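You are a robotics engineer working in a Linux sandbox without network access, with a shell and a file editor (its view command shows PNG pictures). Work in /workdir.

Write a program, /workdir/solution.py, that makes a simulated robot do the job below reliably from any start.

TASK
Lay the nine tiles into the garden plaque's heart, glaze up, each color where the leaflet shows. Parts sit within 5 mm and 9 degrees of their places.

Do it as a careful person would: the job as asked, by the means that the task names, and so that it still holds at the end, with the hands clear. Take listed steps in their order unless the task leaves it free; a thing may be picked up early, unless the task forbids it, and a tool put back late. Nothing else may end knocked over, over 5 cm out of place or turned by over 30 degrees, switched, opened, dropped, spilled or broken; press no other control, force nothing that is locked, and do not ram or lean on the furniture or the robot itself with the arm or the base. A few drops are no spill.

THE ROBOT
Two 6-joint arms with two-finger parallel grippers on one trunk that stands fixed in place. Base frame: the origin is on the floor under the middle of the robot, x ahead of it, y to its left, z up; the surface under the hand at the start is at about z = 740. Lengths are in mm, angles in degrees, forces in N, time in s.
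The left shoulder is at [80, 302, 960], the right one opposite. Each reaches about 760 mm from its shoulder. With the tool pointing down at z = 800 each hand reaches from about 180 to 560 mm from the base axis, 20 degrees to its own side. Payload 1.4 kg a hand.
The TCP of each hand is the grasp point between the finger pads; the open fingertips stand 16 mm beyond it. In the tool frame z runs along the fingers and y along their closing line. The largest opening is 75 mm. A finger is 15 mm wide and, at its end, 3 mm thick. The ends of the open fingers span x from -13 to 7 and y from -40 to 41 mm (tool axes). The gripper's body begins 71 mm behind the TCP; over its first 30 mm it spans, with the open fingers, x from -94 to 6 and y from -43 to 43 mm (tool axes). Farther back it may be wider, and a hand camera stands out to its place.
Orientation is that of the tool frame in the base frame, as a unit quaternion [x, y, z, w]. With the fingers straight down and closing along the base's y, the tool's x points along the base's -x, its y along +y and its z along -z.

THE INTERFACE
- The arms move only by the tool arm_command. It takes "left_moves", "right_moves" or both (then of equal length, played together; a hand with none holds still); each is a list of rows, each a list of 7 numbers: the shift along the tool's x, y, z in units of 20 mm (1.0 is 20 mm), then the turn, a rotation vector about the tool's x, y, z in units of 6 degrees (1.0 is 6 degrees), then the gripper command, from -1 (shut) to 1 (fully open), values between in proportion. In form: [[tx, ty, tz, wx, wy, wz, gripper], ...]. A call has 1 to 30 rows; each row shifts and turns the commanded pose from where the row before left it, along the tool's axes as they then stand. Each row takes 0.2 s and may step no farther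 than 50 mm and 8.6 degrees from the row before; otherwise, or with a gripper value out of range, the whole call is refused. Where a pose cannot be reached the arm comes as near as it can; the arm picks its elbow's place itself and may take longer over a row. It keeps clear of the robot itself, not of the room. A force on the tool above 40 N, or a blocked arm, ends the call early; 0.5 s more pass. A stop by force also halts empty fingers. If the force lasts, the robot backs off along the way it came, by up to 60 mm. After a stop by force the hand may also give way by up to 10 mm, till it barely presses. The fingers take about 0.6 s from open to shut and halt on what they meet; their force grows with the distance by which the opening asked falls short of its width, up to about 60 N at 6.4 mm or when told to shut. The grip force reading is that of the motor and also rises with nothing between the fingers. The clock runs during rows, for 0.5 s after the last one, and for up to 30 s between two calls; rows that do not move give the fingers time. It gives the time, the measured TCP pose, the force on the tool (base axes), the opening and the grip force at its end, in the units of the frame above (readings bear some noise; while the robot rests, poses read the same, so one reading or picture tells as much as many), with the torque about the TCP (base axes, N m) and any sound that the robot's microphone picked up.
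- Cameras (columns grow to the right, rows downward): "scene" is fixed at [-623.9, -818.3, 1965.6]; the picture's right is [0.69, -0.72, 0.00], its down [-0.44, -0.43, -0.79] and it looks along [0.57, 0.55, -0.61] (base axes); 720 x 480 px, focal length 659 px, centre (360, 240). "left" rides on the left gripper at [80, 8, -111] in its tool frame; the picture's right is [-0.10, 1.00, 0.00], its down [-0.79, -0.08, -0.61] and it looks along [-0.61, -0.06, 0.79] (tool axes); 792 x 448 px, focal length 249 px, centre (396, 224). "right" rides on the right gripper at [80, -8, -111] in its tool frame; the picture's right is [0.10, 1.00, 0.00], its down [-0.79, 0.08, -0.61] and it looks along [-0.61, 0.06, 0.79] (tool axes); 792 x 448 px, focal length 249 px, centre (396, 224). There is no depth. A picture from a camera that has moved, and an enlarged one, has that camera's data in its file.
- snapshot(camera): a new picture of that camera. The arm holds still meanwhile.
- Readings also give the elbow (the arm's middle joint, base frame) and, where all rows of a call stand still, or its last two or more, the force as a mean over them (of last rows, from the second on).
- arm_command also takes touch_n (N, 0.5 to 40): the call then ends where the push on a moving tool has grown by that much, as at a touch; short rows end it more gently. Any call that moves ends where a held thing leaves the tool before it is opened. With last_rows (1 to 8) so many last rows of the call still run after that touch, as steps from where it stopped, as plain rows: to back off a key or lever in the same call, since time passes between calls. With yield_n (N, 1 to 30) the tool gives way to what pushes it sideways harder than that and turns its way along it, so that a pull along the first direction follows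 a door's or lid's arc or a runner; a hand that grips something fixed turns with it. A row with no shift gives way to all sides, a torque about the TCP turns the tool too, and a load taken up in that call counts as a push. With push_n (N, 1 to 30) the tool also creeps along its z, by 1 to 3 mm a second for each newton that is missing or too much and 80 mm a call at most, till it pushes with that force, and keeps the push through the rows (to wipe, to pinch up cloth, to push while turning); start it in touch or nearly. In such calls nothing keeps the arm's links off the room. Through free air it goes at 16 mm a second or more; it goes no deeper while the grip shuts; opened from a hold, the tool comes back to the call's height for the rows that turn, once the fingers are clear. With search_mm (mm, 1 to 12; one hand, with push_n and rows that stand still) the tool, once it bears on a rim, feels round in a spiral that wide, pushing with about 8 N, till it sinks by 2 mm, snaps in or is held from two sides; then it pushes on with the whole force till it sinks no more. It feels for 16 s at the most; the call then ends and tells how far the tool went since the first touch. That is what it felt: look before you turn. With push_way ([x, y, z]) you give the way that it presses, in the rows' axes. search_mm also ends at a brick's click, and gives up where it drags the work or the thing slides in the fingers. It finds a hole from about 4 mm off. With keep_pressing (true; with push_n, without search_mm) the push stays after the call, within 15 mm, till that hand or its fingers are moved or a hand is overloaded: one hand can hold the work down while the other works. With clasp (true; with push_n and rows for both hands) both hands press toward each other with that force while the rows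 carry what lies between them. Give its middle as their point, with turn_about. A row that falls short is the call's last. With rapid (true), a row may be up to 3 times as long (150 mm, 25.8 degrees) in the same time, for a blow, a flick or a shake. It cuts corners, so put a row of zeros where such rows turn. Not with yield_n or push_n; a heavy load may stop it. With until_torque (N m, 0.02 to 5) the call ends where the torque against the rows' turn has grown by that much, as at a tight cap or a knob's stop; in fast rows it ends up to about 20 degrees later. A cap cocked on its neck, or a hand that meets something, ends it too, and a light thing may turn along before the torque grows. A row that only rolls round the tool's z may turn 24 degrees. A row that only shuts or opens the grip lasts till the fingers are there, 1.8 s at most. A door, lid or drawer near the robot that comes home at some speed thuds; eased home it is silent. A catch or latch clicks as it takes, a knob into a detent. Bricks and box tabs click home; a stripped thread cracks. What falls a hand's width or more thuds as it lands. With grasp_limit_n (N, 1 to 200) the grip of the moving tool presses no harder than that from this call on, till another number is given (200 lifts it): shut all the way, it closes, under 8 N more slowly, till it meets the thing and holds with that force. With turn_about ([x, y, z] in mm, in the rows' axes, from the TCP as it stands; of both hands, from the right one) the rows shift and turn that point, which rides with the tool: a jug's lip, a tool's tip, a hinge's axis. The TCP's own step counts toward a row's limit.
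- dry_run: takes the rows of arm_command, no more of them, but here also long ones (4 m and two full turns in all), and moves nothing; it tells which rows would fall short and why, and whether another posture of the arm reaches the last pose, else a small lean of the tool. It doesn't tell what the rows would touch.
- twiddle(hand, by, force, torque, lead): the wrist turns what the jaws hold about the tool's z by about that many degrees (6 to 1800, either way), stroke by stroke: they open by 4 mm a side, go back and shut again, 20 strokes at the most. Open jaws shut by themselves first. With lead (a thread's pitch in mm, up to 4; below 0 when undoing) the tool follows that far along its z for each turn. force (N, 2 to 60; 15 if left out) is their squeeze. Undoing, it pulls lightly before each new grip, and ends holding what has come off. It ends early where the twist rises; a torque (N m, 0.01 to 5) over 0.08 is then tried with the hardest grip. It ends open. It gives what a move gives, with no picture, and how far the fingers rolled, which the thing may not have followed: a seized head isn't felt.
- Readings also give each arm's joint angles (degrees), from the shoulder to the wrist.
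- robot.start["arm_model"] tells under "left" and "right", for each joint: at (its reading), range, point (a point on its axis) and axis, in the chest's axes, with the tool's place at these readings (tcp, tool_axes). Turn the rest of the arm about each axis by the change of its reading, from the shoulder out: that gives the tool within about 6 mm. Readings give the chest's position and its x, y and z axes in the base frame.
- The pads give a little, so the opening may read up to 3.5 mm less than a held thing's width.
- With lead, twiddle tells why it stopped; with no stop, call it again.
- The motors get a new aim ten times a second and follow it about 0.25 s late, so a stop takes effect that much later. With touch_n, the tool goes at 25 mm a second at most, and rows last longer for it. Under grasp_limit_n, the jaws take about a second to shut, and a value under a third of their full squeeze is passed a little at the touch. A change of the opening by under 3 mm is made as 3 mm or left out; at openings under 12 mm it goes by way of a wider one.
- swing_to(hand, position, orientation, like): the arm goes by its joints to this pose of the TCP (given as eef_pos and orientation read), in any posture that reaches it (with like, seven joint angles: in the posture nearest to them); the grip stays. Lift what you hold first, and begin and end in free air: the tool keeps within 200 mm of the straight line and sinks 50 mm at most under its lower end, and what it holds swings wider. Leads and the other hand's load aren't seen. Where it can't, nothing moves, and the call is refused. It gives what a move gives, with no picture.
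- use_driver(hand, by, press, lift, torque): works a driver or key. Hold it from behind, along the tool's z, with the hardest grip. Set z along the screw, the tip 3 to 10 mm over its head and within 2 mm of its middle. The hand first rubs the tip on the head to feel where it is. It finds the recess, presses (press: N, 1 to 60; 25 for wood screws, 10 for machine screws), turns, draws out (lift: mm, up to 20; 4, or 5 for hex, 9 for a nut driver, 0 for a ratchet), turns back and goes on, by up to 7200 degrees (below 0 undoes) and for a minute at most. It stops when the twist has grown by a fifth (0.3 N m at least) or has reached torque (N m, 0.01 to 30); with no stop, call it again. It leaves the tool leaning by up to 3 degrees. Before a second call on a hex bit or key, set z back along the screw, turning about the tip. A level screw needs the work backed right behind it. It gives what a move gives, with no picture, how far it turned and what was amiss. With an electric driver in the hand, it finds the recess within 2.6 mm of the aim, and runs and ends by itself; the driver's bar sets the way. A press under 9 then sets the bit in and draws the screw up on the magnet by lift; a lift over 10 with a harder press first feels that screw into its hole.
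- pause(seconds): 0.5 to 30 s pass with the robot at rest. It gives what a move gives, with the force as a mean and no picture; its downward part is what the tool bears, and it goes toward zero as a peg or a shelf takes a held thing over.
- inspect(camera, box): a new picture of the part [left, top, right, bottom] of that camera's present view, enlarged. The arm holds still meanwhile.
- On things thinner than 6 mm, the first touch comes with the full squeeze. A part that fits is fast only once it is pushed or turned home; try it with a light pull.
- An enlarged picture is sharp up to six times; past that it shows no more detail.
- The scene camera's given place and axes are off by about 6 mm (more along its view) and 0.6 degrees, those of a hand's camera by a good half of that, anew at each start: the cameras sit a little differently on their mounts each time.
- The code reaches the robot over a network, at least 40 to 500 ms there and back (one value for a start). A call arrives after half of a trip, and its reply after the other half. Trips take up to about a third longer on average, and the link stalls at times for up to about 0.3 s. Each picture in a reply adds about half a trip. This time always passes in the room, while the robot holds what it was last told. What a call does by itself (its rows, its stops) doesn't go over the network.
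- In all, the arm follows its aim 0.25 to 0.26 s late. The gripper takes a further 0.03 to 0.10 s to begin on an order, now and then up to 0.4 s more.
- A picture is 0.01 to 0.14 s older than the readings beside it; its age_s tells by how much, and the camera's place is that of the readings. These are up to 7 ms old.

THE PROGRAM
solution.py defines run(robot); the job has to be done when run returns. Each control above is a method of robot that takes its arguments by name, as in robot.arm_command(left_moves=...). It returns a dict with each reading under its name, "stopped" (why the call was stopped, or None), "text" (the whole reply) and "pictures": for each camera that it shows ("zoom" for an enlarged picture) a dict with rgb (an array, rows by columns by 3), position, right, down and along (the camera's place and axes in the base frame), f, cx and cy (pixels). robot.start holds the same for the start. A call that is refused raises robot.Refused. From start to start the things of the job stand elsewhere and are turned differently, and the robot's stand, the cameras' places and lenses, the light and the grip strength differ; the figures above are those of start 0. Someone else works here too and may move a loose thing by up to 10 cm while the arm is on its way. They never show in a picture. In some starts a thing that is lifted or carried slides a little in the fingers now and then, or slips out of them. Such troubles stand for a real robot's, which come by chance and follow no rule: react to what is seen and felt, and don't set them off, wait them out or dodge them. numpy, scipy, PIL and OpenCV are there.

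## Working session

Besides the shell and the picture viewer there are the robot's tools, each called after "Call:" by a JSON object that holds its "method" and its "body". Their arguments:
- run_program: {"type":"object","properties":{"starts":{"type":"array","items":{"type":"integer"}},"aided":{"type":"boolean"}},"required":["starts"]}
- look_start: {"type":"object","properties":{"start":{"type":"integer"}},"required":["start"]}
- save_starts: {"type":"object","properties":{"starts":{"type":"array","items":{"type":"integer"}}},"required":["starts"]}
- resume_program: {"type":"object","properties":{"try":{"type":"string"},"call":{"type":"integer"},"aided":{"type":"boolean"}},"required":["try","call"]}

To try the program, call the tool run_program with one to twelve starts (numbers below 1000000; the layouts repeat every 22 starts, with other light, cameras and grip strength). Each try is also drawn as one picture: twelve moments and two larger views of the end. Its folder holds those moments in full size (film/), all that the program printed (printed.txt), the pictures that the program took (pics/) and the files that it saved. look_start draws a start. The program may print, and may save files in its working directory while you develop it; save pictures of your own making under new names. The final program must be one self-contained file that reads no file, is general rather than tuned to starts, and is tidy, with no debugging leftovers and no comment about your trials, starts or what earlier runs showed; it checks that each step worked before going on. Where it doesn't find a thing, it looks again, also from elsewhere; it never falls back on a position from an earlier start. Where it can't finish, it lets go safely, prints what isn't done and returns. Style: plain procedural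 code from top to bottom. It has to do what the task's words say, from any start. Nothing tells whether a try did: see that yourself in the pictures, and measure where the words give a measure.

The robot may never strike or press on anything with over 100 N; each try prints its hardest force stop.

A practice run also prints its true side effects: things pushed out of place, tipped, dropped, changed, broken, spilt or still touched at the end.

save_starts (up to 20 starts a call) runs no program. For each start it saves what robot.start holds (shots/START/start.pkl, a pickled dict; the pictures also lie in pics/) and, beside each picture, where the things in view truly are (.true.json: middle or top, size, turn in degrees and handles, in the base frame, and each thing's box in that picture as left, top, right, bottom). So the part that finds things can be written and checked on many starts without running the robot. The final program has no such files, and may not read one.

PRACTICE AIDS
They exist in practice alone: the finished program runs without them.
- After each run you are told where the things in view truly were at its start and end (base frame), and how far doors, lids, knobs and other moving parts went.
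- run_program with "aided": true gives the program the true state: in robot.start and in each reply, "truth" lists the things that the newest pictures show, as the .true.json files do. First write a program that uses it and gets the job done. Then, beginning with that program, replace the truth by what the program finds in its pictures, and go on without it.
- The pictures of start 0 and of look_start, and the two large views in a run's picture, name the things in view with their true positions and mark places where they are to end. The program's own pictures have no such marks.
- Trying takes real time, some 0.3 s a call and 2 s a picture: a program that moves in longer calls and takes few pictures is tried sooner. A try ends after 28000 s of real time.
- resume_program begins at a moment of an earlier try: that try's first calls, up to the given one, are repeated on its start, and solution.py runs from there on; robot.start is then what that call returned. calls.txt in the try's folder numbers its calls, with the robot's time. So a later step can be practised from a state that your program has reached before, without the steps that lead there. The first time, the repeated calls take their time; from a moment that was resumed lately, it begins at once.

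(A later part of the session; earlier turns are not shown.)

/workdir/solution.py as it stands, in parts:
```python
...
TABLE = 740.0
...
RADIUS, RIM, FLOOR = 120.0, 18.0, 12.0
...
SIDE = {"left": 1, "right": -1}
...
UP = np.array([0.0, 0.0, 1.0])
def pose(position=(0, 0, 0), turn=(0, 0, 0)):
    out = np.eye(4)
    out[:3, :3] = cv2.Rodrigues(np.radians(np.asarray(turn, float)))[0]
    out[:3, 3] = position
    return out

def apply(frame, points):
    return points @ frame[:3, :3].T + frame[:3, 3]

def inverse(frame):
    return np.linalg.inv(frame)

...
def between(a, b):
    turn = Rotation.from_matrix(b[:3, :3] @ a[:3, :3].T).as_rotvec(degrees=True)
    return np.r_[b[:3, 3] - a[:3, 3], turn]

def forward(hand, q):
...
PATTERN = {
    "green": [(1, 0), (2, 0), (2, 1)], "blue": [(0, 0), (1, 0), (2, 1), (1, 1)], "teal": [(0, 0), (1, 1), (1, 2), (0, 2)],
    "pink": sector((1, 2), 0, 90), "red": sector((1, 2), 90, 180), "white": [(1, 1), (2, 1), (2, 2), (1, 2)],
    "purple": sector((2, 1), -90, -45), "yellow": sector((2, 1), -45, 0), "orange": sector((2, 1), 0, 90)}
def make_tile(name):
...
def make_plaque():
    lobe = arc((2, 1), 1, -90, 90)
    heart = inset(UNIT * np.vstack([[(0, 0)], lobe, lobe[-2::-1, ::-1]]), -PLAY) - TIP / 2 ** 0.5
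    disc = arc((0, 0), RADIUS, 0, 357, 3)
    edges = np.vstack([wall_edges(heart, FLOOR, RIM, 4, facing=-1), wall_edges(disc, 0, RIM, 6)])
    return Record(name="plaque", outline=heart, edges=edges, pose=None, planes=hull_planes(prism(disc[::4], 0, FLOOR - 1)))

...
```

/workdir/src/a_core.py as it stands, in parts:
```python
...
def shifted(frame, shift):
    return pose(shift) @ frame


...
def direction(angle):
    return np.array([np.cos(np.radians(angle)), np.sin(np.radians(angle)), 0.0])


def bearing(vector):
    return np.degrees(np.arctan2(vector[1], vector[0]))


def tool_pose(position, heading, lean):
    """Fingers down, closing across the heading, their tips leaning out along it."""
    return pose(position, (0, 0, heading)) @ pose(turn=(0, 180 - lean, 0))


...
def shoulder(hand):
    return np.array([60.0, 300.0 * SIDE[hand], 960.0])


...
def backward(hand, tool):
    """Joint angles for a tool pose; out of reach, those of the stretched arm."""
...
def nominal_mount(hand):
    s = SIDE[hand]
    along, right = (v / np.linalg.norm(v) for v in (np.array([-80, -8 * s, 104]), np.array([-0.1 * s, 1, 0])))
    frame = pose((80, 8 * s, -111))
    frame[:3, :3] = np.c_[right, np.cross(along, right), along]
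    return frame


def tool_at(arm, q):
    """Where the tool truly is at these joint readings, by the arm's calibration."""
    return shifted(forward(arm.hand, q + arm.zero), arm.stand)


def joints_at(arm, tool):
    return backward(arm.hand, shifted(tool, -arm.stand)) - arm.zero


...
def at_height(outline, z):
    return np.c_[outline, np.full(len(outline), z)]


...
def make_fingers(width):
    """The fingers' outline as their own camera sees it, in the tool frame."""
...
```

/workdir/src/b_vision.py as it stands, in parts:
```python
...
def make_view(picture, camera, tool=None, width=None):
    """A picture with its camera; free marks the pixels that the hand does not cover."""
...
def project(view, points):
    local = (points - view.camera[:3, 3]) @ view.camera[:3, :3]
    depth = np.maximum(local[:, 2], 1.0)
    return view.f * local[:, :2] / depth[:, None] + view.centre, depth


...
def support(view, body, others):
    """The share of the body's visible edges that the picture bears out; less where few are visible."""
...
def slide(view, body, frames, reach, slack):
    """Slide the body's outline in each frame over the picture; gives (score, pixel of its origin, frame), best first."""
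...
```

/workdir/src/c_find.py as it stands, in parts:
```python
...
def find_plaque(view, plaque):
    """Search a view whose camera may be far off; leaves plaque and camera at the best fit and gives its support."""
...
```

```bash
cd /workdir/src && cat > d_move.py <<'E'
# ---------------------------------------------------------------- moving

FRICTION = np.array([0.35, 0.9, 0.85, 0.5, 0.45, 0.4])
FINE = np.array([0.08, 0.16, 0.2, 0.09, 0.1, 0.3])


class Setback(Exception):
    """A step did not go as planned."""


def make_arm(robot, hand):
    q = np.delete(robot.start["arm_model"][hand]["at"], 2)
    return Record(hand=hand, q=q, aim=q, grip=1.0, width=75.0, zero=np.zeros(6), stand=np.zeros(3),
                  mount=nominal_mount(hand), lag=np.array([-FRICTION, FRICTION]), sightings=[])


def jacobian(arm, point=None):
    """Shift of the point (the TCP if none) and turn of the tool, per degree of each joint."""
    tool = tool_at(arm, arm.q)
    held = np.eye(4) if point is None else inverse(tool) @ pose(point)
    return np.array([between(tool @ held, tool_at(arm, arm.q + 0.1 * unit) @ held) / 0.1 for unit in np.eye(6)]).T


def take_readings(arm, reply):
    """The joint readings are coarse, so the TCP reading refines them."""
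    arm.q = np.delete(reply[arm.hand + "_joint angles"], 2)
    slope = jacobian(arm)[:3]
    miss = reply[arm.hand + "_eef_pos"] - forward(arm.hand, arm.q)[:3, 3]
    arm.q = arm.q + slope.T @ np.linalg.solve(slope @ slope.T + 25 * np.eye(3), miss)
    arm.width = reply[arm.hand + "_gripper_width"]


def send(cell, arm, aims, pace=1.0, **options):
    """Command the joint aims one after the other, in rows short enough for the interface."""
    frames = [forward(arm.hand, arm.aim)]
    for before, after in zip([arm.aim, *aims], aims):
        step = between(frames[-1], forward(arm.hand, after))
        count = int(max(np.linalg.norm(step[:3]) / 42, np.linalg.norm(step[3:]) / 7.5) / pace) + 1
        frames += [forward(arm.hand, q) for q in np.linspace(before, after, count + 1)[1:]]
    steps = [between(np.eye(4), inverse(a) @ b) for a, b in zip(frames, frames[1:])]
    rows = [[*map(float, step / (20, 20, 20, 6, 6, 6)), float(arm.grip)] for step in steps]
    for first in range(0, len(rows), 30):
        reply = cell.robot.arm_command(**{arm.hand + "_moves": rows[first:first + 30]}, **options)
        take_readings(arm, reply)
        if reply["stopped"]:
            arm.aim = arm.q
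            raise Setback(f"the {arm.hand} arm was stopped: {reply['stopped']}")
    arm.aim = aims[-1]


def set_fingers(cell, arm, width, **options):
    arm.grip = np.clip(width / 37.5 - 1, -1, 1)
    send(cell, arm, [arm.aim] * 3, **options)


def swing_coordinates(arm, tool):
    """Radius, azimuth and height about the shoulder, and the tool's attitude against that azimuth."""
    offset = tool[:3, 3] - shoulder(arm.hand)
    attitude = pose(turn=(0, 0, -bearing(offset))) @ tool @ pose(turn=(0, -180, 0))
    return np.r_[np.hypot(*offset[:2]), bearing(offset), offset[2],
                 Rotation.from_matrix(attitude[:3, :3]).as_euler("ZYX", degrees=True)]


def swing_pose(arm, radius, azimuth, height, turn, lean, roll):
    """The pose at these coordinates, drawn in toward the shoulder as far as reach demands."""
    attitude = pose(turn=(0, 0, azimuth + turn)) @ pose(turn=(0, lean, 0)) @ pose(turn=(roll, 0, 0))
    for shorter in np.arange(radius, radius - 120, -3.0):
        tool = shifted(attitude @ pose(turn=(0, 180, 0)), shoulder(arm.hand) + shorter * direction(azimuth) + height * UP)
        if backward(arm.hand, shifted(tool, -arm.stand))[2] > JOINT_LOW[2] - 4:
            break
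    return tool


def travel(cell, arm, stops, pace=1.0):
    """Swing the tool through the poses, with its height and attitude changing evenly between them."""
    aims, here = [], tool_at(arm, arm.q)
    for there in stops:
        a, b = swing_coordinates(arm, here), swing_coordinates(arm, there)
        count = int(np.linalg.norm((b - a) / (36, 4, 36, 6, 6, 6)) / pace) + 1
        aims += [joints_at(arm, swing_pose(arm, *c)) for c in np.linspace(a, b, count + 1)[1:]]
        here = there
    aims = np.clip(aims, JOINT_LOW - (0, 0, 10, 0, 0, 0), JOINT_HIGH)
    send(cell, arm, list(aims))


def settle(cell, arm, goal, tolerance, rounds=8):
    """Bring the joints to the goal against their friction, learning how far each lags behind its aim."""
    joints = np.arange(6)
    for _ in range(rounds):
        before = arm.q
        busy = np.abs(goal - before) > tolerance
        if not busy.any():
            return True
        way = (goal > before).astype(int)
        send(cell, arm, [np.where(busy, goal + arm.lag[way, joints], before + arm.lag.mean(0))])
        moved = (arm.q - before) * (2 * way - 1) > 0.06
        learnt = np.where(moved, arm.aim - arm.q, arm.lag[way, joints] + (2 * way - 1) * 0.18 * FRICTION)
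        arm.lag[way[busy], joints[busy]] = np.clip(learnt, -2.5 * FRICTION, 2.5 * FRICTION)[busy]
    return False


E
cat > e_learn.py <<'E'
# ---------------------------------------------------------------- learning the arms

LOOSE = np.array([15, 15, 15, 3, 3, 3])
CALIBRATED = np.array([2.5, 2.5, 2.5, 0.4, 0.4, 0.4])


def look(cell, arm, around=None):
    """A view from the hand's camera; with points given, enlarged around them."""
    tool = tool_at(arm, arm.q)
    if around is None:
        picture = cell.robot.snapshot(camera=arm.hand)["pictures"][arm.hand]
    else:
        lens = cell.robot.start["pictures"][arm.hand]
        size = np.array(lens["rgb"].shape[1::-1])
        pixels = project(make_view(lens, tool @ arm.mount), around)[0].clip(0, size)
        half = size * np.clip(((np.ptp(pixels, axis=0) + 24) / size).max(), 0.2, 1) / 2
        middle = ((pixels.min(0) + pixels.max(0)) / 2).clip(half, size - half)
        box = [int(round(v)) for v in (*(middle - half), *(middle + half))]
        picture = cell.robot.inspect(camera=arm.hand, box=box)["pictures"]["zoom"]
    return make_view(picture, tool @ arm.mount, tool, arm.width)


def viewpoint(target, distance, heading, lean):
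    """A tool pose whose camera has the target clear of the fingers."""
    tool = tool_pose((0, 0, 0), heading, lean)
    return shifted(tool, target - apply(tool, np.array([80, 0, -111]) + distance * np.array([-0.26, 0, 0.966])))


def sight_fingers(cell, arm):
    """Find how the camera sits on the hand from where it sees the open fingers."""
    fingers = make_fingers(arm.width)
    tips = np.array([(6, y, z) for y in (-52, 52) for z in (-8, 24)], float)
    view = look(cell, arm, apply(tool_at(arm, arm.q), tips))
    view.free[3:-3, 3:-3] = 1
    tries = []
    for depth in (-6, -3, 0, 3, 6):
        view.camera = shifted(arm.mount, depth * arm.mount[:3, 2])
        score, pixel, _ = slide(view, fingers, [fingers.pose], int(0.06 * view.f), 0.004 * view.f)[0]
        expected, distance = project(view, np.zeros((1, 3)))
        tries.append((score, shifted(view.camera, view.camera[:3, :2] @ (expected[0] - pixel) * distance[0] / view.f)))
    view.camera = max(tries, key=lambda item: item[0])[1]
    fit(view, [fingers], [np.full(6, 1e-3)], [3, 3, 3, 0.3, 0.3, 0.3], [], (6, 4, 3, 2))
    if support(view, fingers, []) < 0.75:
        return False
    arm.mount = view.camera
    return True


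def adjust(cell):
    """Fit the arms' joint offsets and the plaque's place to all sightings of the plaque."""
    arms = [arm for arm in cell.arms if arm.sightings]
    spread = np.tile([3, 3, 3, 3, 3, 3, 1.5, 1.5, 1.5], len(arms))

    def misses(x):
        cell.plaque.pose = pose((x[0], x[1], TABLE), (0, 0, x[2]))
        for arm, own in zip(arms, x[3:].reshape(-1, 9)):
            arm.zero, arm.stand = own[:6], own[6:]
        gaps = [between(tool_at(arm, q), cell.plaque.pose @ seen @ inverse(arm.mount)) / (1, 1, 1, 0.3, 0.3, 0.3)
                for arm in arms for q, seen in arm.sightings]
        return np.r_[np.ravel(gaps), x[3:] / spread]

    frame = cell.plaque.pose
    start = np.concatenate([[*frame[:2, 3], bearing(frame[:3, 0])]] + [np.r_[arm.zero, arm.stand] for arm in arms])
    return np.abs(misses(least_squares(misses, start, loss="soft_l1", f_scale=2, max_nfev=12).x)).max()


def sight_plaque(cell, arm):
    view, known = look(cell, arm), cell.plaque.pose
    cell.survey.append((arm, arm.q, view))
    if find_plaque(view, cell.plaque) < 0.8:
        cell.plaque.pose = known
        return False
    arm.sightings.append((arm.q, inverse(cell.plaque.pose) @ view.camera))
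    adjust(cell)
    return True


def rest_pose(arm):
    return tool_pose((300, 350 * SIDE[arm.hand], 950), 0, 0)


def calibrate(cell, arm):
    """Look at the fingers and, from several postures, at the plaque."""
    s, mounted = SIDE[arm.hand], False
    for y in (0, 150 * s, -100 * s, 350 * s):
        mounted = mounted or sight_fingers(cell, arm)
        travel(cell, arm, [viewpoint(np.array([500, y, TABLE]), 350, -35 * s, 18)])
        if sight_plaque(cell, arm) and mounted:
            break
    if not (mounted and arm.sightings):
        raise Setback(f"the {arm.hand} camera did not find the plaque and its own fingers")
    middle = cell.plaque.pose[:3, 3] + RIM * UP
    azimuth = bearing(middle - shoulder(arm.hand))
    for distance, turn, lean in ((400, 0, 42), (270, 55 * s, 28), (200, 0, 30), (250, -35 * s, 25), (290, 30 * s, 8)):
        travel(cell, arm, [viewpoint(middle, distance, azimuth + turn, lean)])
        sight_plaque(cell, arm)
    if len(arm.sightings) < 3:
        raise Setback(f"the {arm.hand} camera saw too little of the plaque")


E
cat > /workdir/dev/harness.py <<'E'
# ==== dev harness
import pickle, time, traceback
np.set_printoptions(precision=2, suppress=True, linewidth=200)
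DEV = Record(looks=[], file=open('log.txt', 'w'), t=0.0, truth=None, reply=None, calls=0)
def log(*a):
    print('%6.1f' % DEV.t, *a, file=DEV.file, flush=True)
class Spy:
    def __init__(self, robot):
        self.r, self.start, self.Refused = robot, robot.start, robot.Refused
    def __getattr__(self, name):
        def call(**kw):
            reply = getattr(self.r, name)(**kw)
            DEV.calls += 1
            DEV.t = reply.get('time_s', DEV.t)
            if reply.get('truth') is not None: DEV.truth = reply['truth']
            if name == 'arm_command':
                DEV.reply = reply
                if reply['stopped'] or 'short' in reply['text'] or 'thud' in reply['text']: log('TEXT', reply['text'])
            return reply
        return call
_look = look
def look(cell, arm, around=None):
    view = _look(cell, arm, around)
    DEV.looks.append(dict(t=DEV.t, call=DEV.calls, hand=arm.hand, q=arm.q.copy(), width=arm.width, f=view.f, centre=view.centre, camera=view.camera,
        mount=arm.mount, png=cv2.imencode('.png', view.image.astype(np.uint8), [cv2.IMWRITE_PNG_COMPRESSION, 1])[1], truth=DEV.truth,
        poses={b.name: b.pose for b in [cell.plaque, *cell.tiles]}))
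    log('look', len(DEV.looks) - 1, arm.hand, 'f=%d' % view.f, 'call', DEV.calls)
    return view
def dump(cell):
    pickle.dump(dict(looks=DEV.looks, arms=[vars(a) for a in cell.arms], poses={b.name: b.pose for b in [cell.plaque, *cell.tiles]}), open('log.pkl', 'wb'))
def new_cell(robot):
    robot = Spy(robot)
    return Record(robot=robot, arms=[make_arm(robot, h) for h in SIDE], plaque=make_plaque(), tiles=[make_tile(n) for n in PATTERN], survey=[])
E
cat > /workdir/dev/x1.py <<'E'
def run(robot):
    cell = new_cell(robot)
    rng = np.random.default_rng(0)
    try:
        for arm in cell.arms:
            s = SIDE[arm.hand]
            t = time.process_time()
            calibrate(cell, arm)
            log('cal', arm.hand, len(arm.sightings), 'worst', adjust(cell), arm.zero, arm.stand, between(nominal_mount(arm.hand), arm.mount), cell.plaque.pose[:3, 3], bearing(cell.plaque.pose[:3, 0]), 'cpu', time.process_time() - t)
            if arm.hand == 'left':
                for p, hd, ln in (((450, 200 * s, 930), 35 * s, 8), ((420, 420 * s, 930), -15 * s, 10), ((300, 350 * s, 950), 0, 0)):
                    travel(cell, arm, [tool_pose(p, hd, ln)]); look(cell, arm)
        P = cell.plaque
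        T = tool_pose(P.pose[:3, 3] + (0, 0, 60), 30, 33)
        travel(cell, arm, [shifted(T, 60 * UP), T])
        log('start', arm.aim - arm.q)
        for k in range(26):
            if k < 14:
                goal = arm.q + rng.normal(size=6) * (0, 0, 0, .4, .5, 1); tol = FINE
            else:
                goal = joints_at(arm, shifted(T, rng.normal(size=3) * 5)); tol = FINE
            c = DEV.calls; q0 = arm.q; log('goal', goal - q0)
            for r in range(8):
                ok = settle(cell, arm, goal, tol, 1)
                if ok: break
                log('   ', arm.q - goal, arm.aim - arm.q)
            log('RES', k, DEV.calls - c, between(tool_at(arm, goal), tool_at(arm, arm.q)))
            if k % 2 == 0:
                v = look(cell, arm, apply(P.pose, at_height(P.outline, RIM))); cam = v.camera
                fit(v, [P], [np.full(6, 1e-3)], CALIBRATED, [P], (14, 8, 5, 3, 2))
                log('CAM', between(cam @ inverse(arm.mount), v.camera @ inverse(arm.mount)), round(support(v, P, [P]), 2))
        travel(cell, arm, [shifted(T, 90 * UP)])
        for p, hd, ln in (((450, 200 * s, 930), 35 * s, 8), ((420, 420 * s, 930), -15 * s, 10), ((300, 350 * s, 950), 0, 0)):
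            travel(cell, arm, [tool_pose(p, hd, ln)]); look(cell, arm)
    except Exception:
        log(traceback.format_exc()); print('EXC')
    dump(cell)
E
cat > /workdir/dev/build.sh <<'E'
#!/bin/bash
cd /workdir && cat src/[a-w]_*.py dev/harness.py dev/$1.py > solution.py && python3 -m py_compile solution.py
E
chmod +x /workdir/dev/build.sh; /workdir/dev/build.sh x1
```

```text
(no output)
```

Call:
{"method": "run_program", "body": {"starts": [3,10,17,21]}}

```text
start 3: the program ran to its end; ended at 275 s after 227 calls; force stops 0; side effects: none; picture: runs/008_start3/film.png
truly, at the start (base frame, mm): teal mosaic tile middle [562.0, 161.0, 747.0], turned 89.0 degrees; orange mosaic tile middle [560.0, 329.0, 747.0], turned 66.0 degrees; green mosaic tile middle [321.0, 184.0, 747.0], turned -86.0 degrees; yellow mosaic tile middle [752.0, 206.0, 747.0], turned -123.0 degrees; pink mosaic tile middle [455.0, 347.0, 747.0], turned -41.0 degrees; blue mosaic tile middle [337.0, -144.0, 747.0], turned 107.0 degrees; red mosaic tile middle [545.0, -374.0, 747.0], turned 2.0 degrees; purple mosaic tile middle [512.0, -268.0, 747.0], turned 89.0 degrees; white mosaic tile middle [760.0, -371.0, 747.0], turned 59.0 degrees; green candle jar middle [515.0, -665.0, 771.0], turned -90.0 degrees; purple candle jar middle [565.0, -580.0, 771.0], turned -90.0 degrees
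truly, at the end (base frame, mm): teal mosaic tile middle [562.0, 161.0, 747.0], turned 89.0 degrees; orange mosaic tile middle [560.0, 329.0, 747.0], turned 66.0 degrees; green mosaic tile middle [321.0, 184.0, 747.0], turned -86.0 degrees; yellow mosaic tile middle [752.0, 206.0, 747.0], turned -123.0 degrees; pink mosaic tile middle [455.0, 347.0, 747.0], turned -41.0 degrees; blue mosaic tile middle [337.0, -144.0, 747.0], turned 107.0 degrees; red mosaic tile middle [545.0, -374.0, 747.0], turned 2.0 degrees; purple mosaic tile middle [512.0, -268.0, 747.0], turned 89.0 degrees; white mosaic tile middle [760.0, -371.0, 747.0], turned 59.0 degrees; purple candle jar middle [565.0, -580.0, 771.0], turned -90.0 degrees; garden plaque middle [565.0, -50.0, 749.0], turned -90.0 degrees; green candle jar middle [515.0, -665.0, 771.0], turned -90.0 degrees

start 10: the program ran to its end; ended at 216 s after 214 calls; force stops 0; side effects: none; picture: runs/008_start10/film.png
truly, at the start (base frame, mm): teal mosaic tile middle [390.0, 77.0, 747.0], turned -95.0 degrees; orange mosaic tile middle [421.0, 197.0, 747.0], turned 173.0 degrees; green mosaic tile middle [622.0, 102.0, 747.0], turned -87.0 degrees; yellow mosaic tile middle [352.0, -148.0, 747.0], turned -140.0 degrees; pink mosaic tile middle [457.0, 276.0, 747.0], turned -25.0 degrees; blue mosaic tile middle [503.0, -373.0, 747.0], turned -12.0 degrees; red mosaic tile middle [392.0, -505.0, 747.0], turned 157.0 degrees; purple mosaic tile middle [560.0, -288.0, 747.0], turned -163.0 degrees; white mosaic tile middle [516.0, -525.0, 747.0], turned -34.0 degrees; garden plaque middle [515.0, -100.0, 749.0], turned -90.0 degrees; purple candle jar middle [515.0, -630.0, 771.0], turned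 -90.0 degrees
truly, at the end (base frame, mm): teal mosaic tile middle [390.0, 77.0, 747.0], turned -95.0 degrees; orange mosaic tile middle [421.0, 197.0, 747.0], turned 173.0 degrees; green mosaic tile middle [622.0, 102.0, 747.0], turned -87.0 degrees; yellow mosaic tile middle [352.0, -148.0, 747.0], turned -140.0 degrees; pink mosaic tile middle [457.0, 276.0, 747.0], turned -25.0 degrees; blue mosaic tile middle [503.0, -373.0, 747.0], turned -12.0 degrees; red mosaic tile middle [392.0, -505.0, 747.0], turned 157.0 degrees; purple mosaic tile middle [560.0, -288.0, 747.0], turned -163.0 degrees; white mosaic tile middle [516.0, -525.0, 747.0], turned -34.0 degrees; garden plaque middle [515.0, -100.0, 749.0], turned -90.0 degrees; purple candle jar middle [515.0, -630.0, 771.0], turned -90.0 degrees; green candle jar middle [465.0, -715.0, 771.0], turned -90.0 degrees

start 17: the program ran to its end; ended at 274 s after 221 calls; force stops 0; side effects: none; picture: runs/008_start17/film.png
truly, at the start (base frame, mm): teal mosaic tile middle [563.0, 151.0, 747.0], turned 37.0 degrees; orange mosaic tile middle [403.0, 151.0, 747.0], turned 44.0 degrees; green mosaic tile middle [721.0, 204.0, 747.0], turned -102.0 degrees; yellow mosaic tile middle [443.0, 241.0, 747.0], turned -91.0 degrees; pink mosaic tile middle [724.0, 319.0, 747.0], turned 101.0 degrees; blue mosaic tile middle [374.0, -276.0, 747.0], turned -71.0 degrees; red mosaic tile middle [530.0, -335.0, 747.0], turned 61.0 degrees; purple mosaic tile middle [573.0, -227.0, 747.0], turned -146.0 degrees; white mosaic tile middle [353.0, -390.0, 747.0], turned 59.0 degrees; garden plaque middle [515.0, -50.0, 749.0], turned -90.0 degrees
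truly, at the end (base frame, mm): teal mosaic tile middle [563.0, 151.0, 747.0], turned 37.0 degrees; orange mosaic tile middle [403.0, 151.0, 747.0], turned 44.0 degrees; green mosaic tile middle [721.0, 204.0, 747.0], turned -102.0 degrees; yellow mosaic tile middle [443.0, 241.0, 747.0], turned -91.0 degrees; pink mosaic tile middle [724.0, 319.0, 747.0], turned 101.0 degrees; blue mosaic tile middle [374.0, -276.0, 747.0], turned -71.0 degrees; red mosaic tile middle [530.0, -335.0, 747.0], turned 61.0 degrees; purple mosaic tile middle [573.0, -227.0, 747.0], turned -146.0 degrees; white mosaic tile middle [353.0, -390.0, 747.0], turned 59.0 degrees; purple candle jar middle [515.0, -580.0, 771.0], turned -90.0 degrees; green candle jar middle [465.0, -665.0, 771.0], turned -90.0 degrees; garden plaque middle [515.0, -50.0, 749.0], turned -90.0 degrees; blue candle jar middle [560.0, -665.0, 771.0], turned -90.0 degrees

start 21: the program ran to its end; ended at 257 s after 216 calls; force stops 0; side effects: none; picture: runs/008_start21/film.png
truly, at the start (base frame, mm): teal mosaic tile middle [365.0, 351.0, 747.0], turned -142.0 degrees; orange mosaic tile middle [519.0, 475.0, 747.0], turned 3.0 degrees; green mosaic tile middle [595.0, 189.0, 747.0], turned 87.0 degrees; yellow mosaic tile middle [601.0, 277.0, 747.0], turned -89.0 degrees; pink mosaic tile middle [491.0, 277.0, 747.0], turned 125.0 degrees; blue mosaic tile middle [532.0, -236.0, 747.0], turned 2.0 degrees; red mosaic tile middle [404.0, -175.0, 747.0], turned -42.0 degrees; purple mosaic tile middle [658.0, -325.0, 747.0], turned -72.0 degrees; white mosaic tile middle [475.0, -405.0, 747.0], turned 42.0 degrees; green candle jar middle [465.0, -615.0, 771.0], turned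 -90.0 degrees; purple candle jar middle [515.0, -530.0, 771.0], turned -90.0 degrees; blue candle jar middle [560.0, -615.0, 771.0], turned -90.0 degrees
truly, at the end (base frame, mm): teal mosaic tile middle [365.0, 351.0, 747.0], turned -142.0 degrees; orange mosaic tile middle [519.0, 475.0, 747.0], turned 3.0 degrees; green mosaic tile middle [595.0, 189.0, 747.0], turned 87.0 degrees; yellow mosaic tile middle [601.0, 277.0, 747.0], turned -89.0 degrees; pink mosaic tile middle [491.0, 277.0, 747.0], turned 125.0 degrees; blue mosaic tile middle [532.0, -236.0, 747.0], turned 2.0 degrees; red mosaic tile middle [404.0, -175.0, 747.0], turned -42.0 degrees; purple mosaic tile middle [658.0, -325.0, 747.0], turned -72.0 degrees; white mosaic tile middle [475.0, -405.0, 747.0], turned 42.0 degrees; purple candle jar middle [515.0, -530.0, 771.0], turned -90.0 degrees; green candle jar middle [465.0, -615.0, 771.0], turned -90.0 degrees; blue candle jar middle [560.0, -615.0, 771.0], turned -90.0 degrees
```

```bash
cd /workdir/runs; for s in 3 10 17 21; do echo == $s; grep -E "cal |TEXT|Trace|start" 008_start$s/log.txt | cut -c1-260; grep RES 008_start$s/log.txt | awk '{printf "%s ", $4}'; echo; done; grep -E "RES|CAM" 008_start3/log.txt
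```

```text
== 3
  27.4 cal left 6 worst 2.1645198839706836 [ 0.02  0.82 -1.47 -2.77  0.76  1.95] [-0.   -0.    0.07] [ 0.94  2.08 -2.4   0.19 -0.02 -0.16] [585.71 -51.76 740.  ] -44.62759751924677 cpu 8.727817563999999
  79.8 cal right 6 worst 15.13328060074241 [-2.53  0.82 -0.66  3.5   1.74 -2.29] [ 0.09  0.07 -1.47] [-1.22 -1.49  4.68  0.06 -0.11  0.04] [567.79 -77.09 740.  ] -47.41607449371102 cpu 22.513598289
  85.2 start [-0.21  1.17  0.45  0.   -0.44 -0.46]
8 8 8 8 7 8 8 8 8 5 4 1 8 3 8 8 8 3 8 7 8 7 4 6 8 7 
== 10
  31.5 cal left 6 worst 19.379068067245953 [ 1.78  1.75 -1.97  5.72  4.15 -1.97] [ 0.    0.   -1.25] [-0.4   3.1   1.03  0.03 -0.06 -0.07] [ 499.21 -104.51  740.  ] -45.00151887007806 cpu 15.020842232
  69.4 cal right 6 worst 19.390914965999855 [ 1.13 -0.07  0.4  -0.3  -0.4  -2.52] [-0.06 -0.38  0.44] [-4.63  3.14  2.03  0.09 -0.14 -0.07] [510.65 -90.98 740.  ] -43.43754739567941 cpu 14.951400762000002
  74.7 start [-0.25  0.91  0.51 -0.68 -0.49 -0.36]
8 5 5 8 4 2 8 8 1 8 2 8 5 8 8 8 5 8 8 8 8 3 6 8 3 8 
== 17
  14.7 TEXT time_s: 14.7
  31.4 cal left 6 worst 0.9651989960143252 [-0.   -0.17  0.74  0.89  0.99 -0.48] [-0.   -0.   -0.03] [ 2.15 -0.21  1.06  0.29 -0.24 -0.28] [509.77 -47.62 740.  ] -44.47835720312123 cpu 10.955287606999999
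  74.9 cal right 6 worst 1.308286668369881 [ 0.34 -0.16  0.51  1.02  0.64 -1.98] [-0.    0.29 -0.89] [ 4.16  2.43 -0.99 -0.04 -0.13 -0.12] [508.65 -49.48 740.  ] -44.615928799497276 cpu 15.040578170000002
  80.6 start [-0.31  0.84  0.4  -0.49 -0.35 -0.41]
8 8 8 5 4 5 8 8 8 8 8 6 5 2 4 8 8 4 5 7 6 8 8 6 8 5 
== 21
  29.2 cal left 6 worst 1.2525943833653894 [-0.01  0.13  0.41  1.29  0.59 -2.9 ] [0.   0.   0.05] [ 6.43  0.54 -1.41 -0.09 -0.04  0.14] [509.1   2.4 740. ] -45.206744693610865 cpu 9.635200138
  72.6 cal right 6 worst 1.9008235994670388 [ 0.68  0.16  0.1  -0.48  0.2   5.7 ] [-0.04  0.4   0.25] [ 1.93 -0.33 -0.41  0.18 -0.14 -0.01] [514.71  10.38 740.  ] -44.03732499442656 cpu 14.504388098999998
  78.5 start [-0.32  1.09  0.22 -0.2  -0.42 -0.32]
7 8 1 8 2 5 3 8 8 8 3 8 8 2 7 8 8 8 6 6 8 8 6 3 8 8 
  93.2 RES 0 8 [ 0.53 -0.2  -0.59  0.13 -0.05 -0.27]
  93.2 CAM [ 2.63  0.42  0.51  0.45 -0.17 -0.07] 0.66
 101.6 RES 1 8 [ 2.3   0.5   2.14  0.24 -0.49  0.02]
 109.4 RES 2 8 [-2.35 -1.83 -3.36 -0.28  0.46  0.09]
 109.4 CAM [0.55 1.34 1.3  0.04 0.09 0.12] 0.97
 117.9 RES 3 8 [-0.25  0.03 -1.14  0.12  0.04  0.11]
 124.7 RES 4 7 [-0.12  0.37  0.76  0.02 -0.03 -0.04]
 124.7 CAM [0.64 1.19 1.16 0.07 0.13 0.06] 0.98
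 133.4 RES 5 8 [ 0.29 -0.81  0.06 -0.04  0.04 -0.04]
 141.5 RES 6 8 [ 1.54  2.47 -0.14  0.16 -0.66  0.15]
 141.5 CAM [ 0.75 -0.46  1.41  0.03  0.19 -0.04] 1.0
 149.9 RES 7 8 [ 0.95  0.18  1.97  0.04 -0.19 -0.08]
 157.7 RES 8 8 [ 0.51 -0.02  0.23 -0.14 -0.09  0.09]
 157.7 CAM [ 1.39 -0.06  1.79  0.13  0.04 -0.01] 0.98
 163.1 RES 9 5 [ 0.8   0.34  1.27  0.22 -0.12 -0.23]
 167.0 RES 10 4 [-0.69  0.31 -0.66  0.14  0.19 -0.15]
 167.0 CAM [ 0.93 -0.09  1.22  0.1   0.16  0.  ] 0.98
 168.5 RES 11 1 [-0.21 -0.33 -0.1  -0.06  0.05  0.06]
 176.3 RES 12 8 [-0.21  0.99  0.85 -0.06  0.07  0.24]
 176.3 CAM [ 1.39 -0.85  1.7   0.06  0.08 -0.15] 0.98
 179.7 RES 13 3 [ 0.15 -0.42  0.06 -0.07 -0.05 -0.07]
 187.5 RES 14 8 [ 2.37  1.25  1.8   0.31 -0.52 -0.11]
 187.5 CAM [ 1.42 -0.9   0.84  0.06  0.1  -0.08] 0.98
 196.0 RES 15 8 [ 1.35  0.56  0.02  0.15 -0.33 -0.04]
 203.7 RES 16 8 [ 1.68  0.38  1.41  0.3  -0.24 -0.11]
 203.7 CAM [ 0.94  0.34  1.39  0.06  0.1  -0.04] 0.99
 207.2 RES 17 3 [-0.85  0.19 -1.43 -0.1   0.12  0.02]
 215.0 RES 18 8 [ 2.52  0.17  5.16  0.08 -0.35  0.16]
 215.0 CAM [ 0.08 -0.69  1.77  0.24 -0.2  -0.15] 0.89
 222.2 RES 19 7 [ 0.66  0.45  1.09  0.07 -0.13  0.15]
 230.2 RES 20 8 [-0.8   0.15 -1.5  -0.03  0.1  -0.18]
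 230.2 CAM [-0.79  0.28  1.25  0.39 -0.08 -0.  ] 0.89
 237.6 RES 21 7 [-0.63 -0.28 -1.18 -0.19  0.05  0.12]
 241.6 RES 22 4 [ 0.15  0.71  0.39  0.1  -0.07 -0.1 ]
 241.6 CAM [ 1.83 -0.99  1.29  0.05  0.06 -0.13] 0.99
 247.9 RES 23 6 [ 0.55 -0.43  0.55  0.01 -0.1  -0.1 ]
 255.8 RES 24 8 [ 1.27 -0.63 -1.05 -0.09 -0.08  0.04]
 255.8 CAM [-0.63  0.21  1.78  0.37 -0.15  0.35] 0.86
 263.1 RES 25 7 [-0.6   0.63  0.09  0.04 -0.    0.06]
```

```bash
cd /workdir/runs; grep -A22 TEXT 008_start17/log.txt | grep -v "^left_\|^right_" | head -20; grep -A75 "start \[" 008_start3/log.txt | grep -v look
```

```text
  14.7 TEXT time_s: 14.7
left hand out of reach, approached as far as the arm can: row 12 (row 12: the arm would meet the other arm; short by 10.0 mm and 4.0 degrees)
left joints allow a turn about the tool's z of: [0.0, -60.0]
chest position: [-0.1, -0.0, 960.1]
chest axes: [[1.0, 0.0, 0.0], [0.0, 1.0, 0.0], [0.0, 0.0, 1.0]]
  14.7 look 3 left f=248 call 7
  19.5 look 4 left f=248 call 9
  85.2 start [-0.21  1.17  0.45  0.   -0.44 -0.46]
  85.2 goal [ 0.    0.    0.    0.04 -0.27  0.36]
  86.2     [ 0.2  -0.01  0.    0.06  0.07  0.14] [-0.2   0.01 -0.   -0.11 -0.52  0.26]
  87.2     [-0.05  0.02  0.02  0.07  0.15  0.24] [-0.3  -0.03 -0.01 -0.   -0.12 -0.17]
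  88.1     [ 0.05  0.03  0.11 -0.25 -0.45  0.24] [-0.07 -0.01 -0.09  0.31 -0.07 -0.07]
  89.1     [0.16 0.03 0.11 0.05 0.15 0.24] [-0.08  0.   -0.    0.45  0.3  -0.07]
  90.1     [-0.08  0.07  0.09  0.16 -0.04  0.24] [-0.22 -0.04  0.02 -0.13 -0.03 -0.07]
  91.0     [ 0.02  0.06  0.07 -0.25  0.06  0.24] [-0.03  0.02  0.02 -0.25  0.03 -0.07]
  92.1     [ 0.07 -0.    0.11  0.27  0.05  0.24] [ 0.01  0.06 -0.05  0.18  0.15 -0.07]
  93.2     [-0.04  0.06  0.07 -0.25  0.05  0.24] [ 0.18 -0.06  0.04  0.01  0.13 -0.07]
  93.2 RES 0 8 [ 0.53 -0.2  -0.59  0.13 -0.05 -0.27]
  93.2 CAM [ 2.63  0.42  0.51  0.45 -0.17 -0.07] 0.66
  93.2 goal [ 0.    0.    0.   -0.51 -0.31  0.04]
  94.6     [ 0.08 -0.01  0.    0.41  0.22 -0.04] [-0.02  0.01 -0.   -0.4  -0.25 -0.07]
  95.6     [-0.02 -0.05  0.02 -0.59  0.22 -0.04] [-0.2   0.05 -0.02  0.19 -0.47 -0.07]
  96.7     [ 0.04 -0.05 -0.01 -0.32 -0.17 -0.05] [ 0.02 -0.    0.03  0.49 -0.16 -0.07]
  97.6     [ 0.23 -0.04  0.02  0.2   0.1  -0.04] [-0.12 -0.01 -0.02  0.29  0.19 -0.08]
  98.7     [-0.02 -0.05  0.02  0.21  0.02 -0.04] [-0.17  0.01 -0.   -0.02 -0.18 -0.07]
  99.6     [ 0.08 -0.07  0.02  0.31  0.02 -0.04] [-0.01  0.02 -0.   -0.22  0.01 -0.07]
 100.6     [ 0.16  0.02 -0.08  0.31  0.02 -0.04] [ 0.01 -0.09  0.11 -0.3   0.   -0.07]
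 101.6     [-0.06 -0.05 -0.19 -0.3  -0.07 -0.05] [-0.11  0.07  0.1   0.22  0.1  -0.07]
 101.6 RES 1 8 [ 2.3   0.5   2.14  0.24 -0.49  0.02]
 101.6 goal [ 0.    0.    0.   -0.29 -0.27 -0.32]
 102.6     [ 0.17  0.05 -0.    0.51  0.05 -0.18] [-0.05 -0.05  0.   -0.29 -0.23 -0.22]
 103.6     [-0.04  0.01 -0.08  0.5  -0.05 -0.18] [-0.07  0.04  0.08 -0.38  0.08  0.02]
 104.5     [-0.    0.02 -0.17  0.51 -0.03 -0.18] [ 0.1  -0.    0.09 -0.47 -0.04  0.02]
 105.5     [ 0.17 -0.04 -0.18  0.22  0.15 -0.18] [-0.03  0.05  0.01 -0.27 -0.2   0.01]
 106.5     [-0.02 -0.   -0.19  0.2  -0.05 -0.18] [-0.05 -0.03  0.01 -0.47 -0.18  0.02]
 107.4     [-0.03 -0.01 -0.2   0.2  -0.05 -0.18] [ 0.16  0.01  0.   -0.56  0.    0.02]
 108.4     [ 0.12 -0.03 -0.32 -0.11  0.07 -0.18] [ 0.    0.02  0.12 -0.34 -0.11  0.02]
 109.4     [-0.07  0.03  0.52  0.   -0.04 -0.18] [ 0.02 -0.06  0.33  0.29  0.11  0.02]
 109.4 RES 2 8 [-2.35 -1.83 -3.36 -0.28  0.46  0.09]
 109.4 CAM [0.55 1.34 1.3  0.04 0.09 0.12] 0.97
 109.4 goal [ 0.    0.    0.    0.55 -0.33  0.35]
 110.9     [ 0.13  0.04 -0.02  0.26  0.12 -0.05] [ 0.06 -0.04 -0.24  0.03 -0.3   0.31]
 111.8     [-0.09  0.05 -0.03  0.14 -0.17 -0.05] [ 0.11 -0.01 -0.25 -0.48 -0.13  0.05]
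 112.8     [ 0.22  0.02 -0.02  0.16  0.03 -0.05] [ 0.13  0.02 -0.27 -0.64  0.17  0.04]
 113.8     [-0.02 -0.03 -0.42  0.15 -0.06 -0.05] [ 0.13  0.05  0.13 -0.72  0.1   0.05]
 114.8     [ 0.13  0.02 -0.23 -0.34  0.02 -0.05] [-0.03 -0.05  0.56 -0.32 -0.06  0.04]
 115.9     [ 0.15  0.04  0.16  0.04  0.02 -0.05] [-0.02 -0.02  0.4  -0.01  0.02  0.04]
 117.0     [-0.   -0.03 -0.23  0.24 -0.07 -0.05] [ 0.07  0.07  0.16 -0.36  0.1   0.05]
 117.9     [-0.04  0.05  0.19 -0.24 -0.19 -0.05] [ 0.14 -0.09  0.21 -0.08  0.14  0.04]
 117.9 RES 3 8 [-0.25  0.03 -1.14  0.12  0.04  0.11]
 117.9 goal [ 0.    0.    0.   -0.37 -0.23  0.22]
 118.9     [ 0.18 -0.03 -0.31  0.57  0.33 -0.22] [-0.08  0.03 -0.01 -0.65 -0.47  0.05]
 119.9     [ 0.17 -0.03 -0.32 -0.04  0.34 -0.22] [-0.1  -0.    0.53 -0.13 -0.55  0.05]
 120.9     [-0.   -0.01 -0.19  0.18 -0.27 -0.32] [ 0.01 -0.02  0.56 -0.29 -0.02  0.14]
 121.8     [ 0.05 -0.07 -0.29  0.26 -0.15  0.08] [ 0.02  0.06 -0.04 -0.39  0.32  0.23]
 122.8     [ 0.21 -0.02 -0.01 -0.03  0.13  0.08] [-0.09 -0.05  0.56 -0.18  0.2   0.  ]
 123.8     [ 0.09 -0.02 -0.01  0.27  0.03  0.08] [-0.08 -0.   -0.14 -0.4  -0.05  0.01]
 124.7     [ 0.05 -0.09 -0.01  0.06  0.05  0.08] [-0.13  0.07 -0.14 -0.24  0.06  0.01]
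 124.7 RES 4 7 [-0.12  0.37  0.76  0.02 -0.03 -0.04]
 124.7 CAM [0.64 1.19 1.16 0.07 0.13 0.06] 0.98
 124.7 goal [0.   0.   0.   0.22 0.11 0.36]
 126.2     [ 0.08  0.06 -0.02 -0.12 -0.   -0.16] [-0.09 -0.06 -0.13  0.11  0.2   0.39]
 127.1     [ 0.07  0.08 -0.09 -0.1  -0.1  -0.16] [ 0.   -0.02 -0.07  0.2   0.17  0.09]
 128.1     [ 0.07  0.09 -0.08 -0.1  -0.1  -0.16] [-0.01 -0.01 -0.14  0.3   0.07  0.08]
 129.1     [ 0.07  0.08 -0.09 -0.1  -0.1  -0.16] [-0.01  0.01 -0.14  0.38  0.07  0.08]
 130.1     [ 0.04  0.07 -0.11 -0.02 -0.12 -0.15] [ 0.02  0.01 -0.12  0.39  0.09  0.08]
 131.2     [-0.03  0.06 -0.09  0.01 -0.1  -0.16] [ 0.05  0.01 -0.17  0.05  0.3   0.09]
 132.2     [-0.07  0.06 -0.08  0.02 -0.12 -0.15] [ 0.04 -0.   -0.16  0.07  0.4   0.08]
 133.4     [-0.09  0.02 -0.07  0.1  -0.01 -0.05] [ 0.01  0.04 -0.15 -0.01  0.37 -0.01]
 133.4 RES 5 8 [ 0.29 -0.81  0.06 -0.04  0.04 -0.04]
 133.4 goal [ 0.    0.    0.    0.6  -0.63  1.51]
 134.3     [-0.02 -0.    0.    0.21  0.04 -0.22] [ 0.01  0.   -0.14  0.19 -0.09  0.61]
 135.5     [ 0.08  0.04 -0.02  0.1   0.14 -0.12] [-0.1  -0.05 -0.12 -0.34  0.04  0.09]
 136.4     [ 0.05 -0.    0.01  0.11  0.02 -0.11] [ 0.02  0.04 -0.18 -0.46 -0.11  0.19]
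 137.4     [ 0.04 -0.01 -0.1   0.11  0.12 -0.11] [ 0.    0.01 -0.03 -0.54  0.03  0.19]
 138.4     [ 0.   -0.01 -0.1   0.11  0.03 -0.11] [ 0.03 -0.   -0.15 -0.63 -0.13  0.2 ]
 139.4     [ 0.06 -0.   -0.1   0.1   0.04 -0.12] [-0.07 -0.01 -0.13 -0.71  0.11  0.2 ]
 140.5     [ 0.07 -0.01 -0.51  0.1   0.04 -0.12] [-0.02  0.    0.26 -0.8   0.12  0.19]
 141.5     [ 0.21  0.08  0.17 -0.91  0.13 -0.01] [-0.15 -0.08  0.39  0.12  0.03  0.09]
 141.5 RES 6 8 [ 1.54  2.47 -0.14  0.16 -0.66  0.15]
```

```bash
cat > /workdir/dev/x2.py <<'E'
def both(cell, aims):
    kw = {}
    for arm, qs in zip(cell.arms, aims):
        fr = [forward(arm.hand, q) for q in [arm.aim, *qs]]
        kw[arm.hand + '_moves'] = [[*map(float, between(np.eye(4), inverse(a) @ b) / (20, 20, 20, 6, 6, 6)), 1.0] for a, b in zip(fr, fr[1:])]
        arm.aim = qs[-1]
    r = cell.robot.arm_command(**kw)
    return r
def run(robot):
    cell = new_cell(robot)
    D = []
    def rec(tag, r):
        for arm in cell.arms: take_readings(arm, r)
        D.append((tag, r['time_s'], [a.aim.copy() for a in cell.arms], [a.q.copy() for a in cell.arms], [np.delete(r[a.hand + '_joint angles'], 2) for a in cell.arms]))
    try:
        q0 = []
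        for arm in cell.arms:
            s = SIDE[arm.hand]
            T = tool_pose((620, 230 * s, 840), 10 * s, 30); travel(cell, arm, [T]); q0.append(arm.aim.copy())
        log(q0)
        B = np.array([.45, 1.15, -1.1, .65, .55, .5])
        def dither(qs, pr=(1.5, -1.5, 1.3, -1.2, 1.1, -1, .9, -.8, .7, -.6, .5, -.4, .3, -.2, 0)):
            return both(cell, [[q + B * a for a in pr] for q in qs])
        E = np.eye(6)
        for ja, jb, amp, step in ((3, 4, 1.4, .1), (0, 3, 1.4, .1), (1, 2, 1.9, .15)):
            rec('zero', dither(q0))
            n = int(round(amp / step))
            for k in [*range(1, n), *range(n, -n, -1), *range(-n, n // 2)]:
                rec('ramp%d%d' % (ja, jb), both(cell, [[q0[0] + E[ja] * k * step], [q0[1] + E[jb] * k * step]]))
                if k % 3 == 0: rec('wait%d%d' % (ja, jb), cell.robot.pause(seconds=.5))
        rng = np.random.default_rng(0)
        for name, pr in (('fast', (1.5, -1.5, 1.3, -1.2, 1.1, -1, .9, -.8, .7, -.6, .5, -.4, .3, -.2, 0)), ('big', (2.5, -2.3, 2.1, -1.9, 1.7, -1.5, 1.4, -1.3, 1.2, -1.1, 1, -.9, .8, -.7, .6, -.5, .4, 0)),
                         ('slow', np.repeat((1.2, -1.1, 1, -.9, .8, -.7, .6, -.5, .4, -.3, 0), 2)), ('const', (1, -1) * 5 + (.8, -.8) * 3 + (.6, -.6) * 2 + (0,))):
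            for k in range(8):
                rec(name, dither([q + rng.normal(size=6) * .3 for q in q0], pr))
    except Exception:
        log(traceback.format_exc()); print('EXC')
    pickle.dump(D, open('log.pkl', 'wb'))
E
/workdir/dev/build.sh x2
```

```text
(no output)
```

Call:
{"method": "run_program", "body": {"starts": [3,10]}}

```text
start 3: the program ran to its end; ended at 422 s after 277 calls; force stops 0; side effects: none; picture: runs/009_start3/film.png
truly, at the start (base frame, mm): teal mosaic tile middle [562.0, 161.0, 747.0], turned 89.0 degrees; orange mosaic tile middle [560.0, 329.0, 747.0], turned 66.0 degrees; green mosaic tile middle [321.0, 184.0, 747.0], turned -86.0 degrees; yellow mosaic tile middle [752.0, 206.0, 747.0], turned -123.0 degrees; pink mosaic tile middle [455.0, 347.0, 747.0], turned -41.0 degrees; blue mosaic tile middle [337.0, -144.0, 747.0], turned 107.0 degrees; red mosaic tile middle [545.0, -374.0, 747.0], turned 2.0 degrees; purple mosaic tile middle [512.0, -268.0, 747.0], turned 89.0 degrees; white mosaic tile middle [760.0, -371.0, 747.0], turned 59.0 degrees; green candle jar middle [515.0, -665.0, 771.0], turned -90.0 degrees; purple candle jar middle [565.0, -580.0, 771.0], turned -90.0 degrees
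truly, at the end (base frame, mm): teal mosaic tile middle [562.0, 161.0, 747.0], turned 89.0 degrees; orange mosaic tile middle [560.0, 329.0, 747.0], turned 66.0 degrees; green mosaic tile middle [321.0, 184.0, 747.0], turned -86.0 degrees; yellow mosaic tile middle [752.0, 206.0, 747.0], turned -123.0 degrees; pink mosaic tile middle [455.0, 347.0, 747.0], turned -41.0 degrees; blue mosaic tile middle [337.0, -144.0, 747.0], turned 107.0 degrees; red mosaic tile middle [545.0, -374.0, 747.0], turned 2.0 degrees; purple mosaic tile middle [512.0, -268.0, 747.0], turned 89.0 degrees; white mosaic tile middle [760.0, -371.0, 747.0], turned 59.0 degrees; garden plaque middle [565.0, -50.0, 749.0], turned -90.0 degrees; leaflet middle [821.0, -104.0, 873.0], turned -92.0 degrees; purple candle jar middle [565.0, -580.0, 771.0], turned -90.0 degrees

start 10: the program ran to its end; ended at 368 s after 277 calls; force stops 0; side effects: none; picture: runs/009_start10/film.png
truly, at the start (base frame, mm): teal mosaic tile middle [390.0, 77.0, 747.0], turned -95.0 degrees; orange mosaic tile middle [421.0, 197.0, 747.0], turned 173.0 degrees; green mosaic tile middle [622.0, 102.0, 747.0], turned -87.0 degrees; yellow mosaic tile middle [352.0, -148.0, 747.0], turned -140.0 degrees; pink mosaic tile middle [457.0, 276.0, 747.0], turned -25.0 degrees; blue mosaic tile middle [503.0, -373.0, 747.0], turned -12.0 degrees; red mosaic tile middle [392.0, -505.0, 747.0], turned 157.0 degrees; purple mosaic tile middle [560.0, -288.0, 747.0], turned -163.0 degrees; white mosaic tile middle [516.0, -525.0, 747.0], turned -34.0 degrees; garden plaque middle [515.0, -100.0, 749.0], turned -90.0 degrees; purple candle jar middle [515.0, -630.0, 771.0], turned -90.0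 degrees
truly, at the end (base frame, mm): teal mosaic tile middle [390.0, 77.0, 747.0], turned -95.0 degrees; orange mosaic tile middle [421.0, 197.0, 747.0], turned 173.0 degrees; green mosaic tile middle [622.0, 102.0, 747.0], turned -87.0 degrees; yellow mosaic tile middle [352.0, -148.0, 747.0], turned -140.0 degrees; pink mosaic tile middle [457.0, 276.0, 747.0], turned -25.0 degrees; blue mosaic tile middle [503.0, -373.0, 747.0], turned -12.0 degrees; red mosaic tile middle [392.0, -505.0, 747.0], turned 157.0 degrees; purple mosaic tile middle [560.0, -288.0, 747.0], turned -163.0 degrees; white mosaic tile middle [516.0, -525.0, 747.0], turned -34.0 degrees; garden plaque middle [515.0, -100.0, 749.0], turned -90.0 degrees; leaflet middle [788.0, -37.0, 873.0], turned -91.0 degrees; purple candle jar middle [515.0, -630.0, 771.0], turned -90.0 degrees
```

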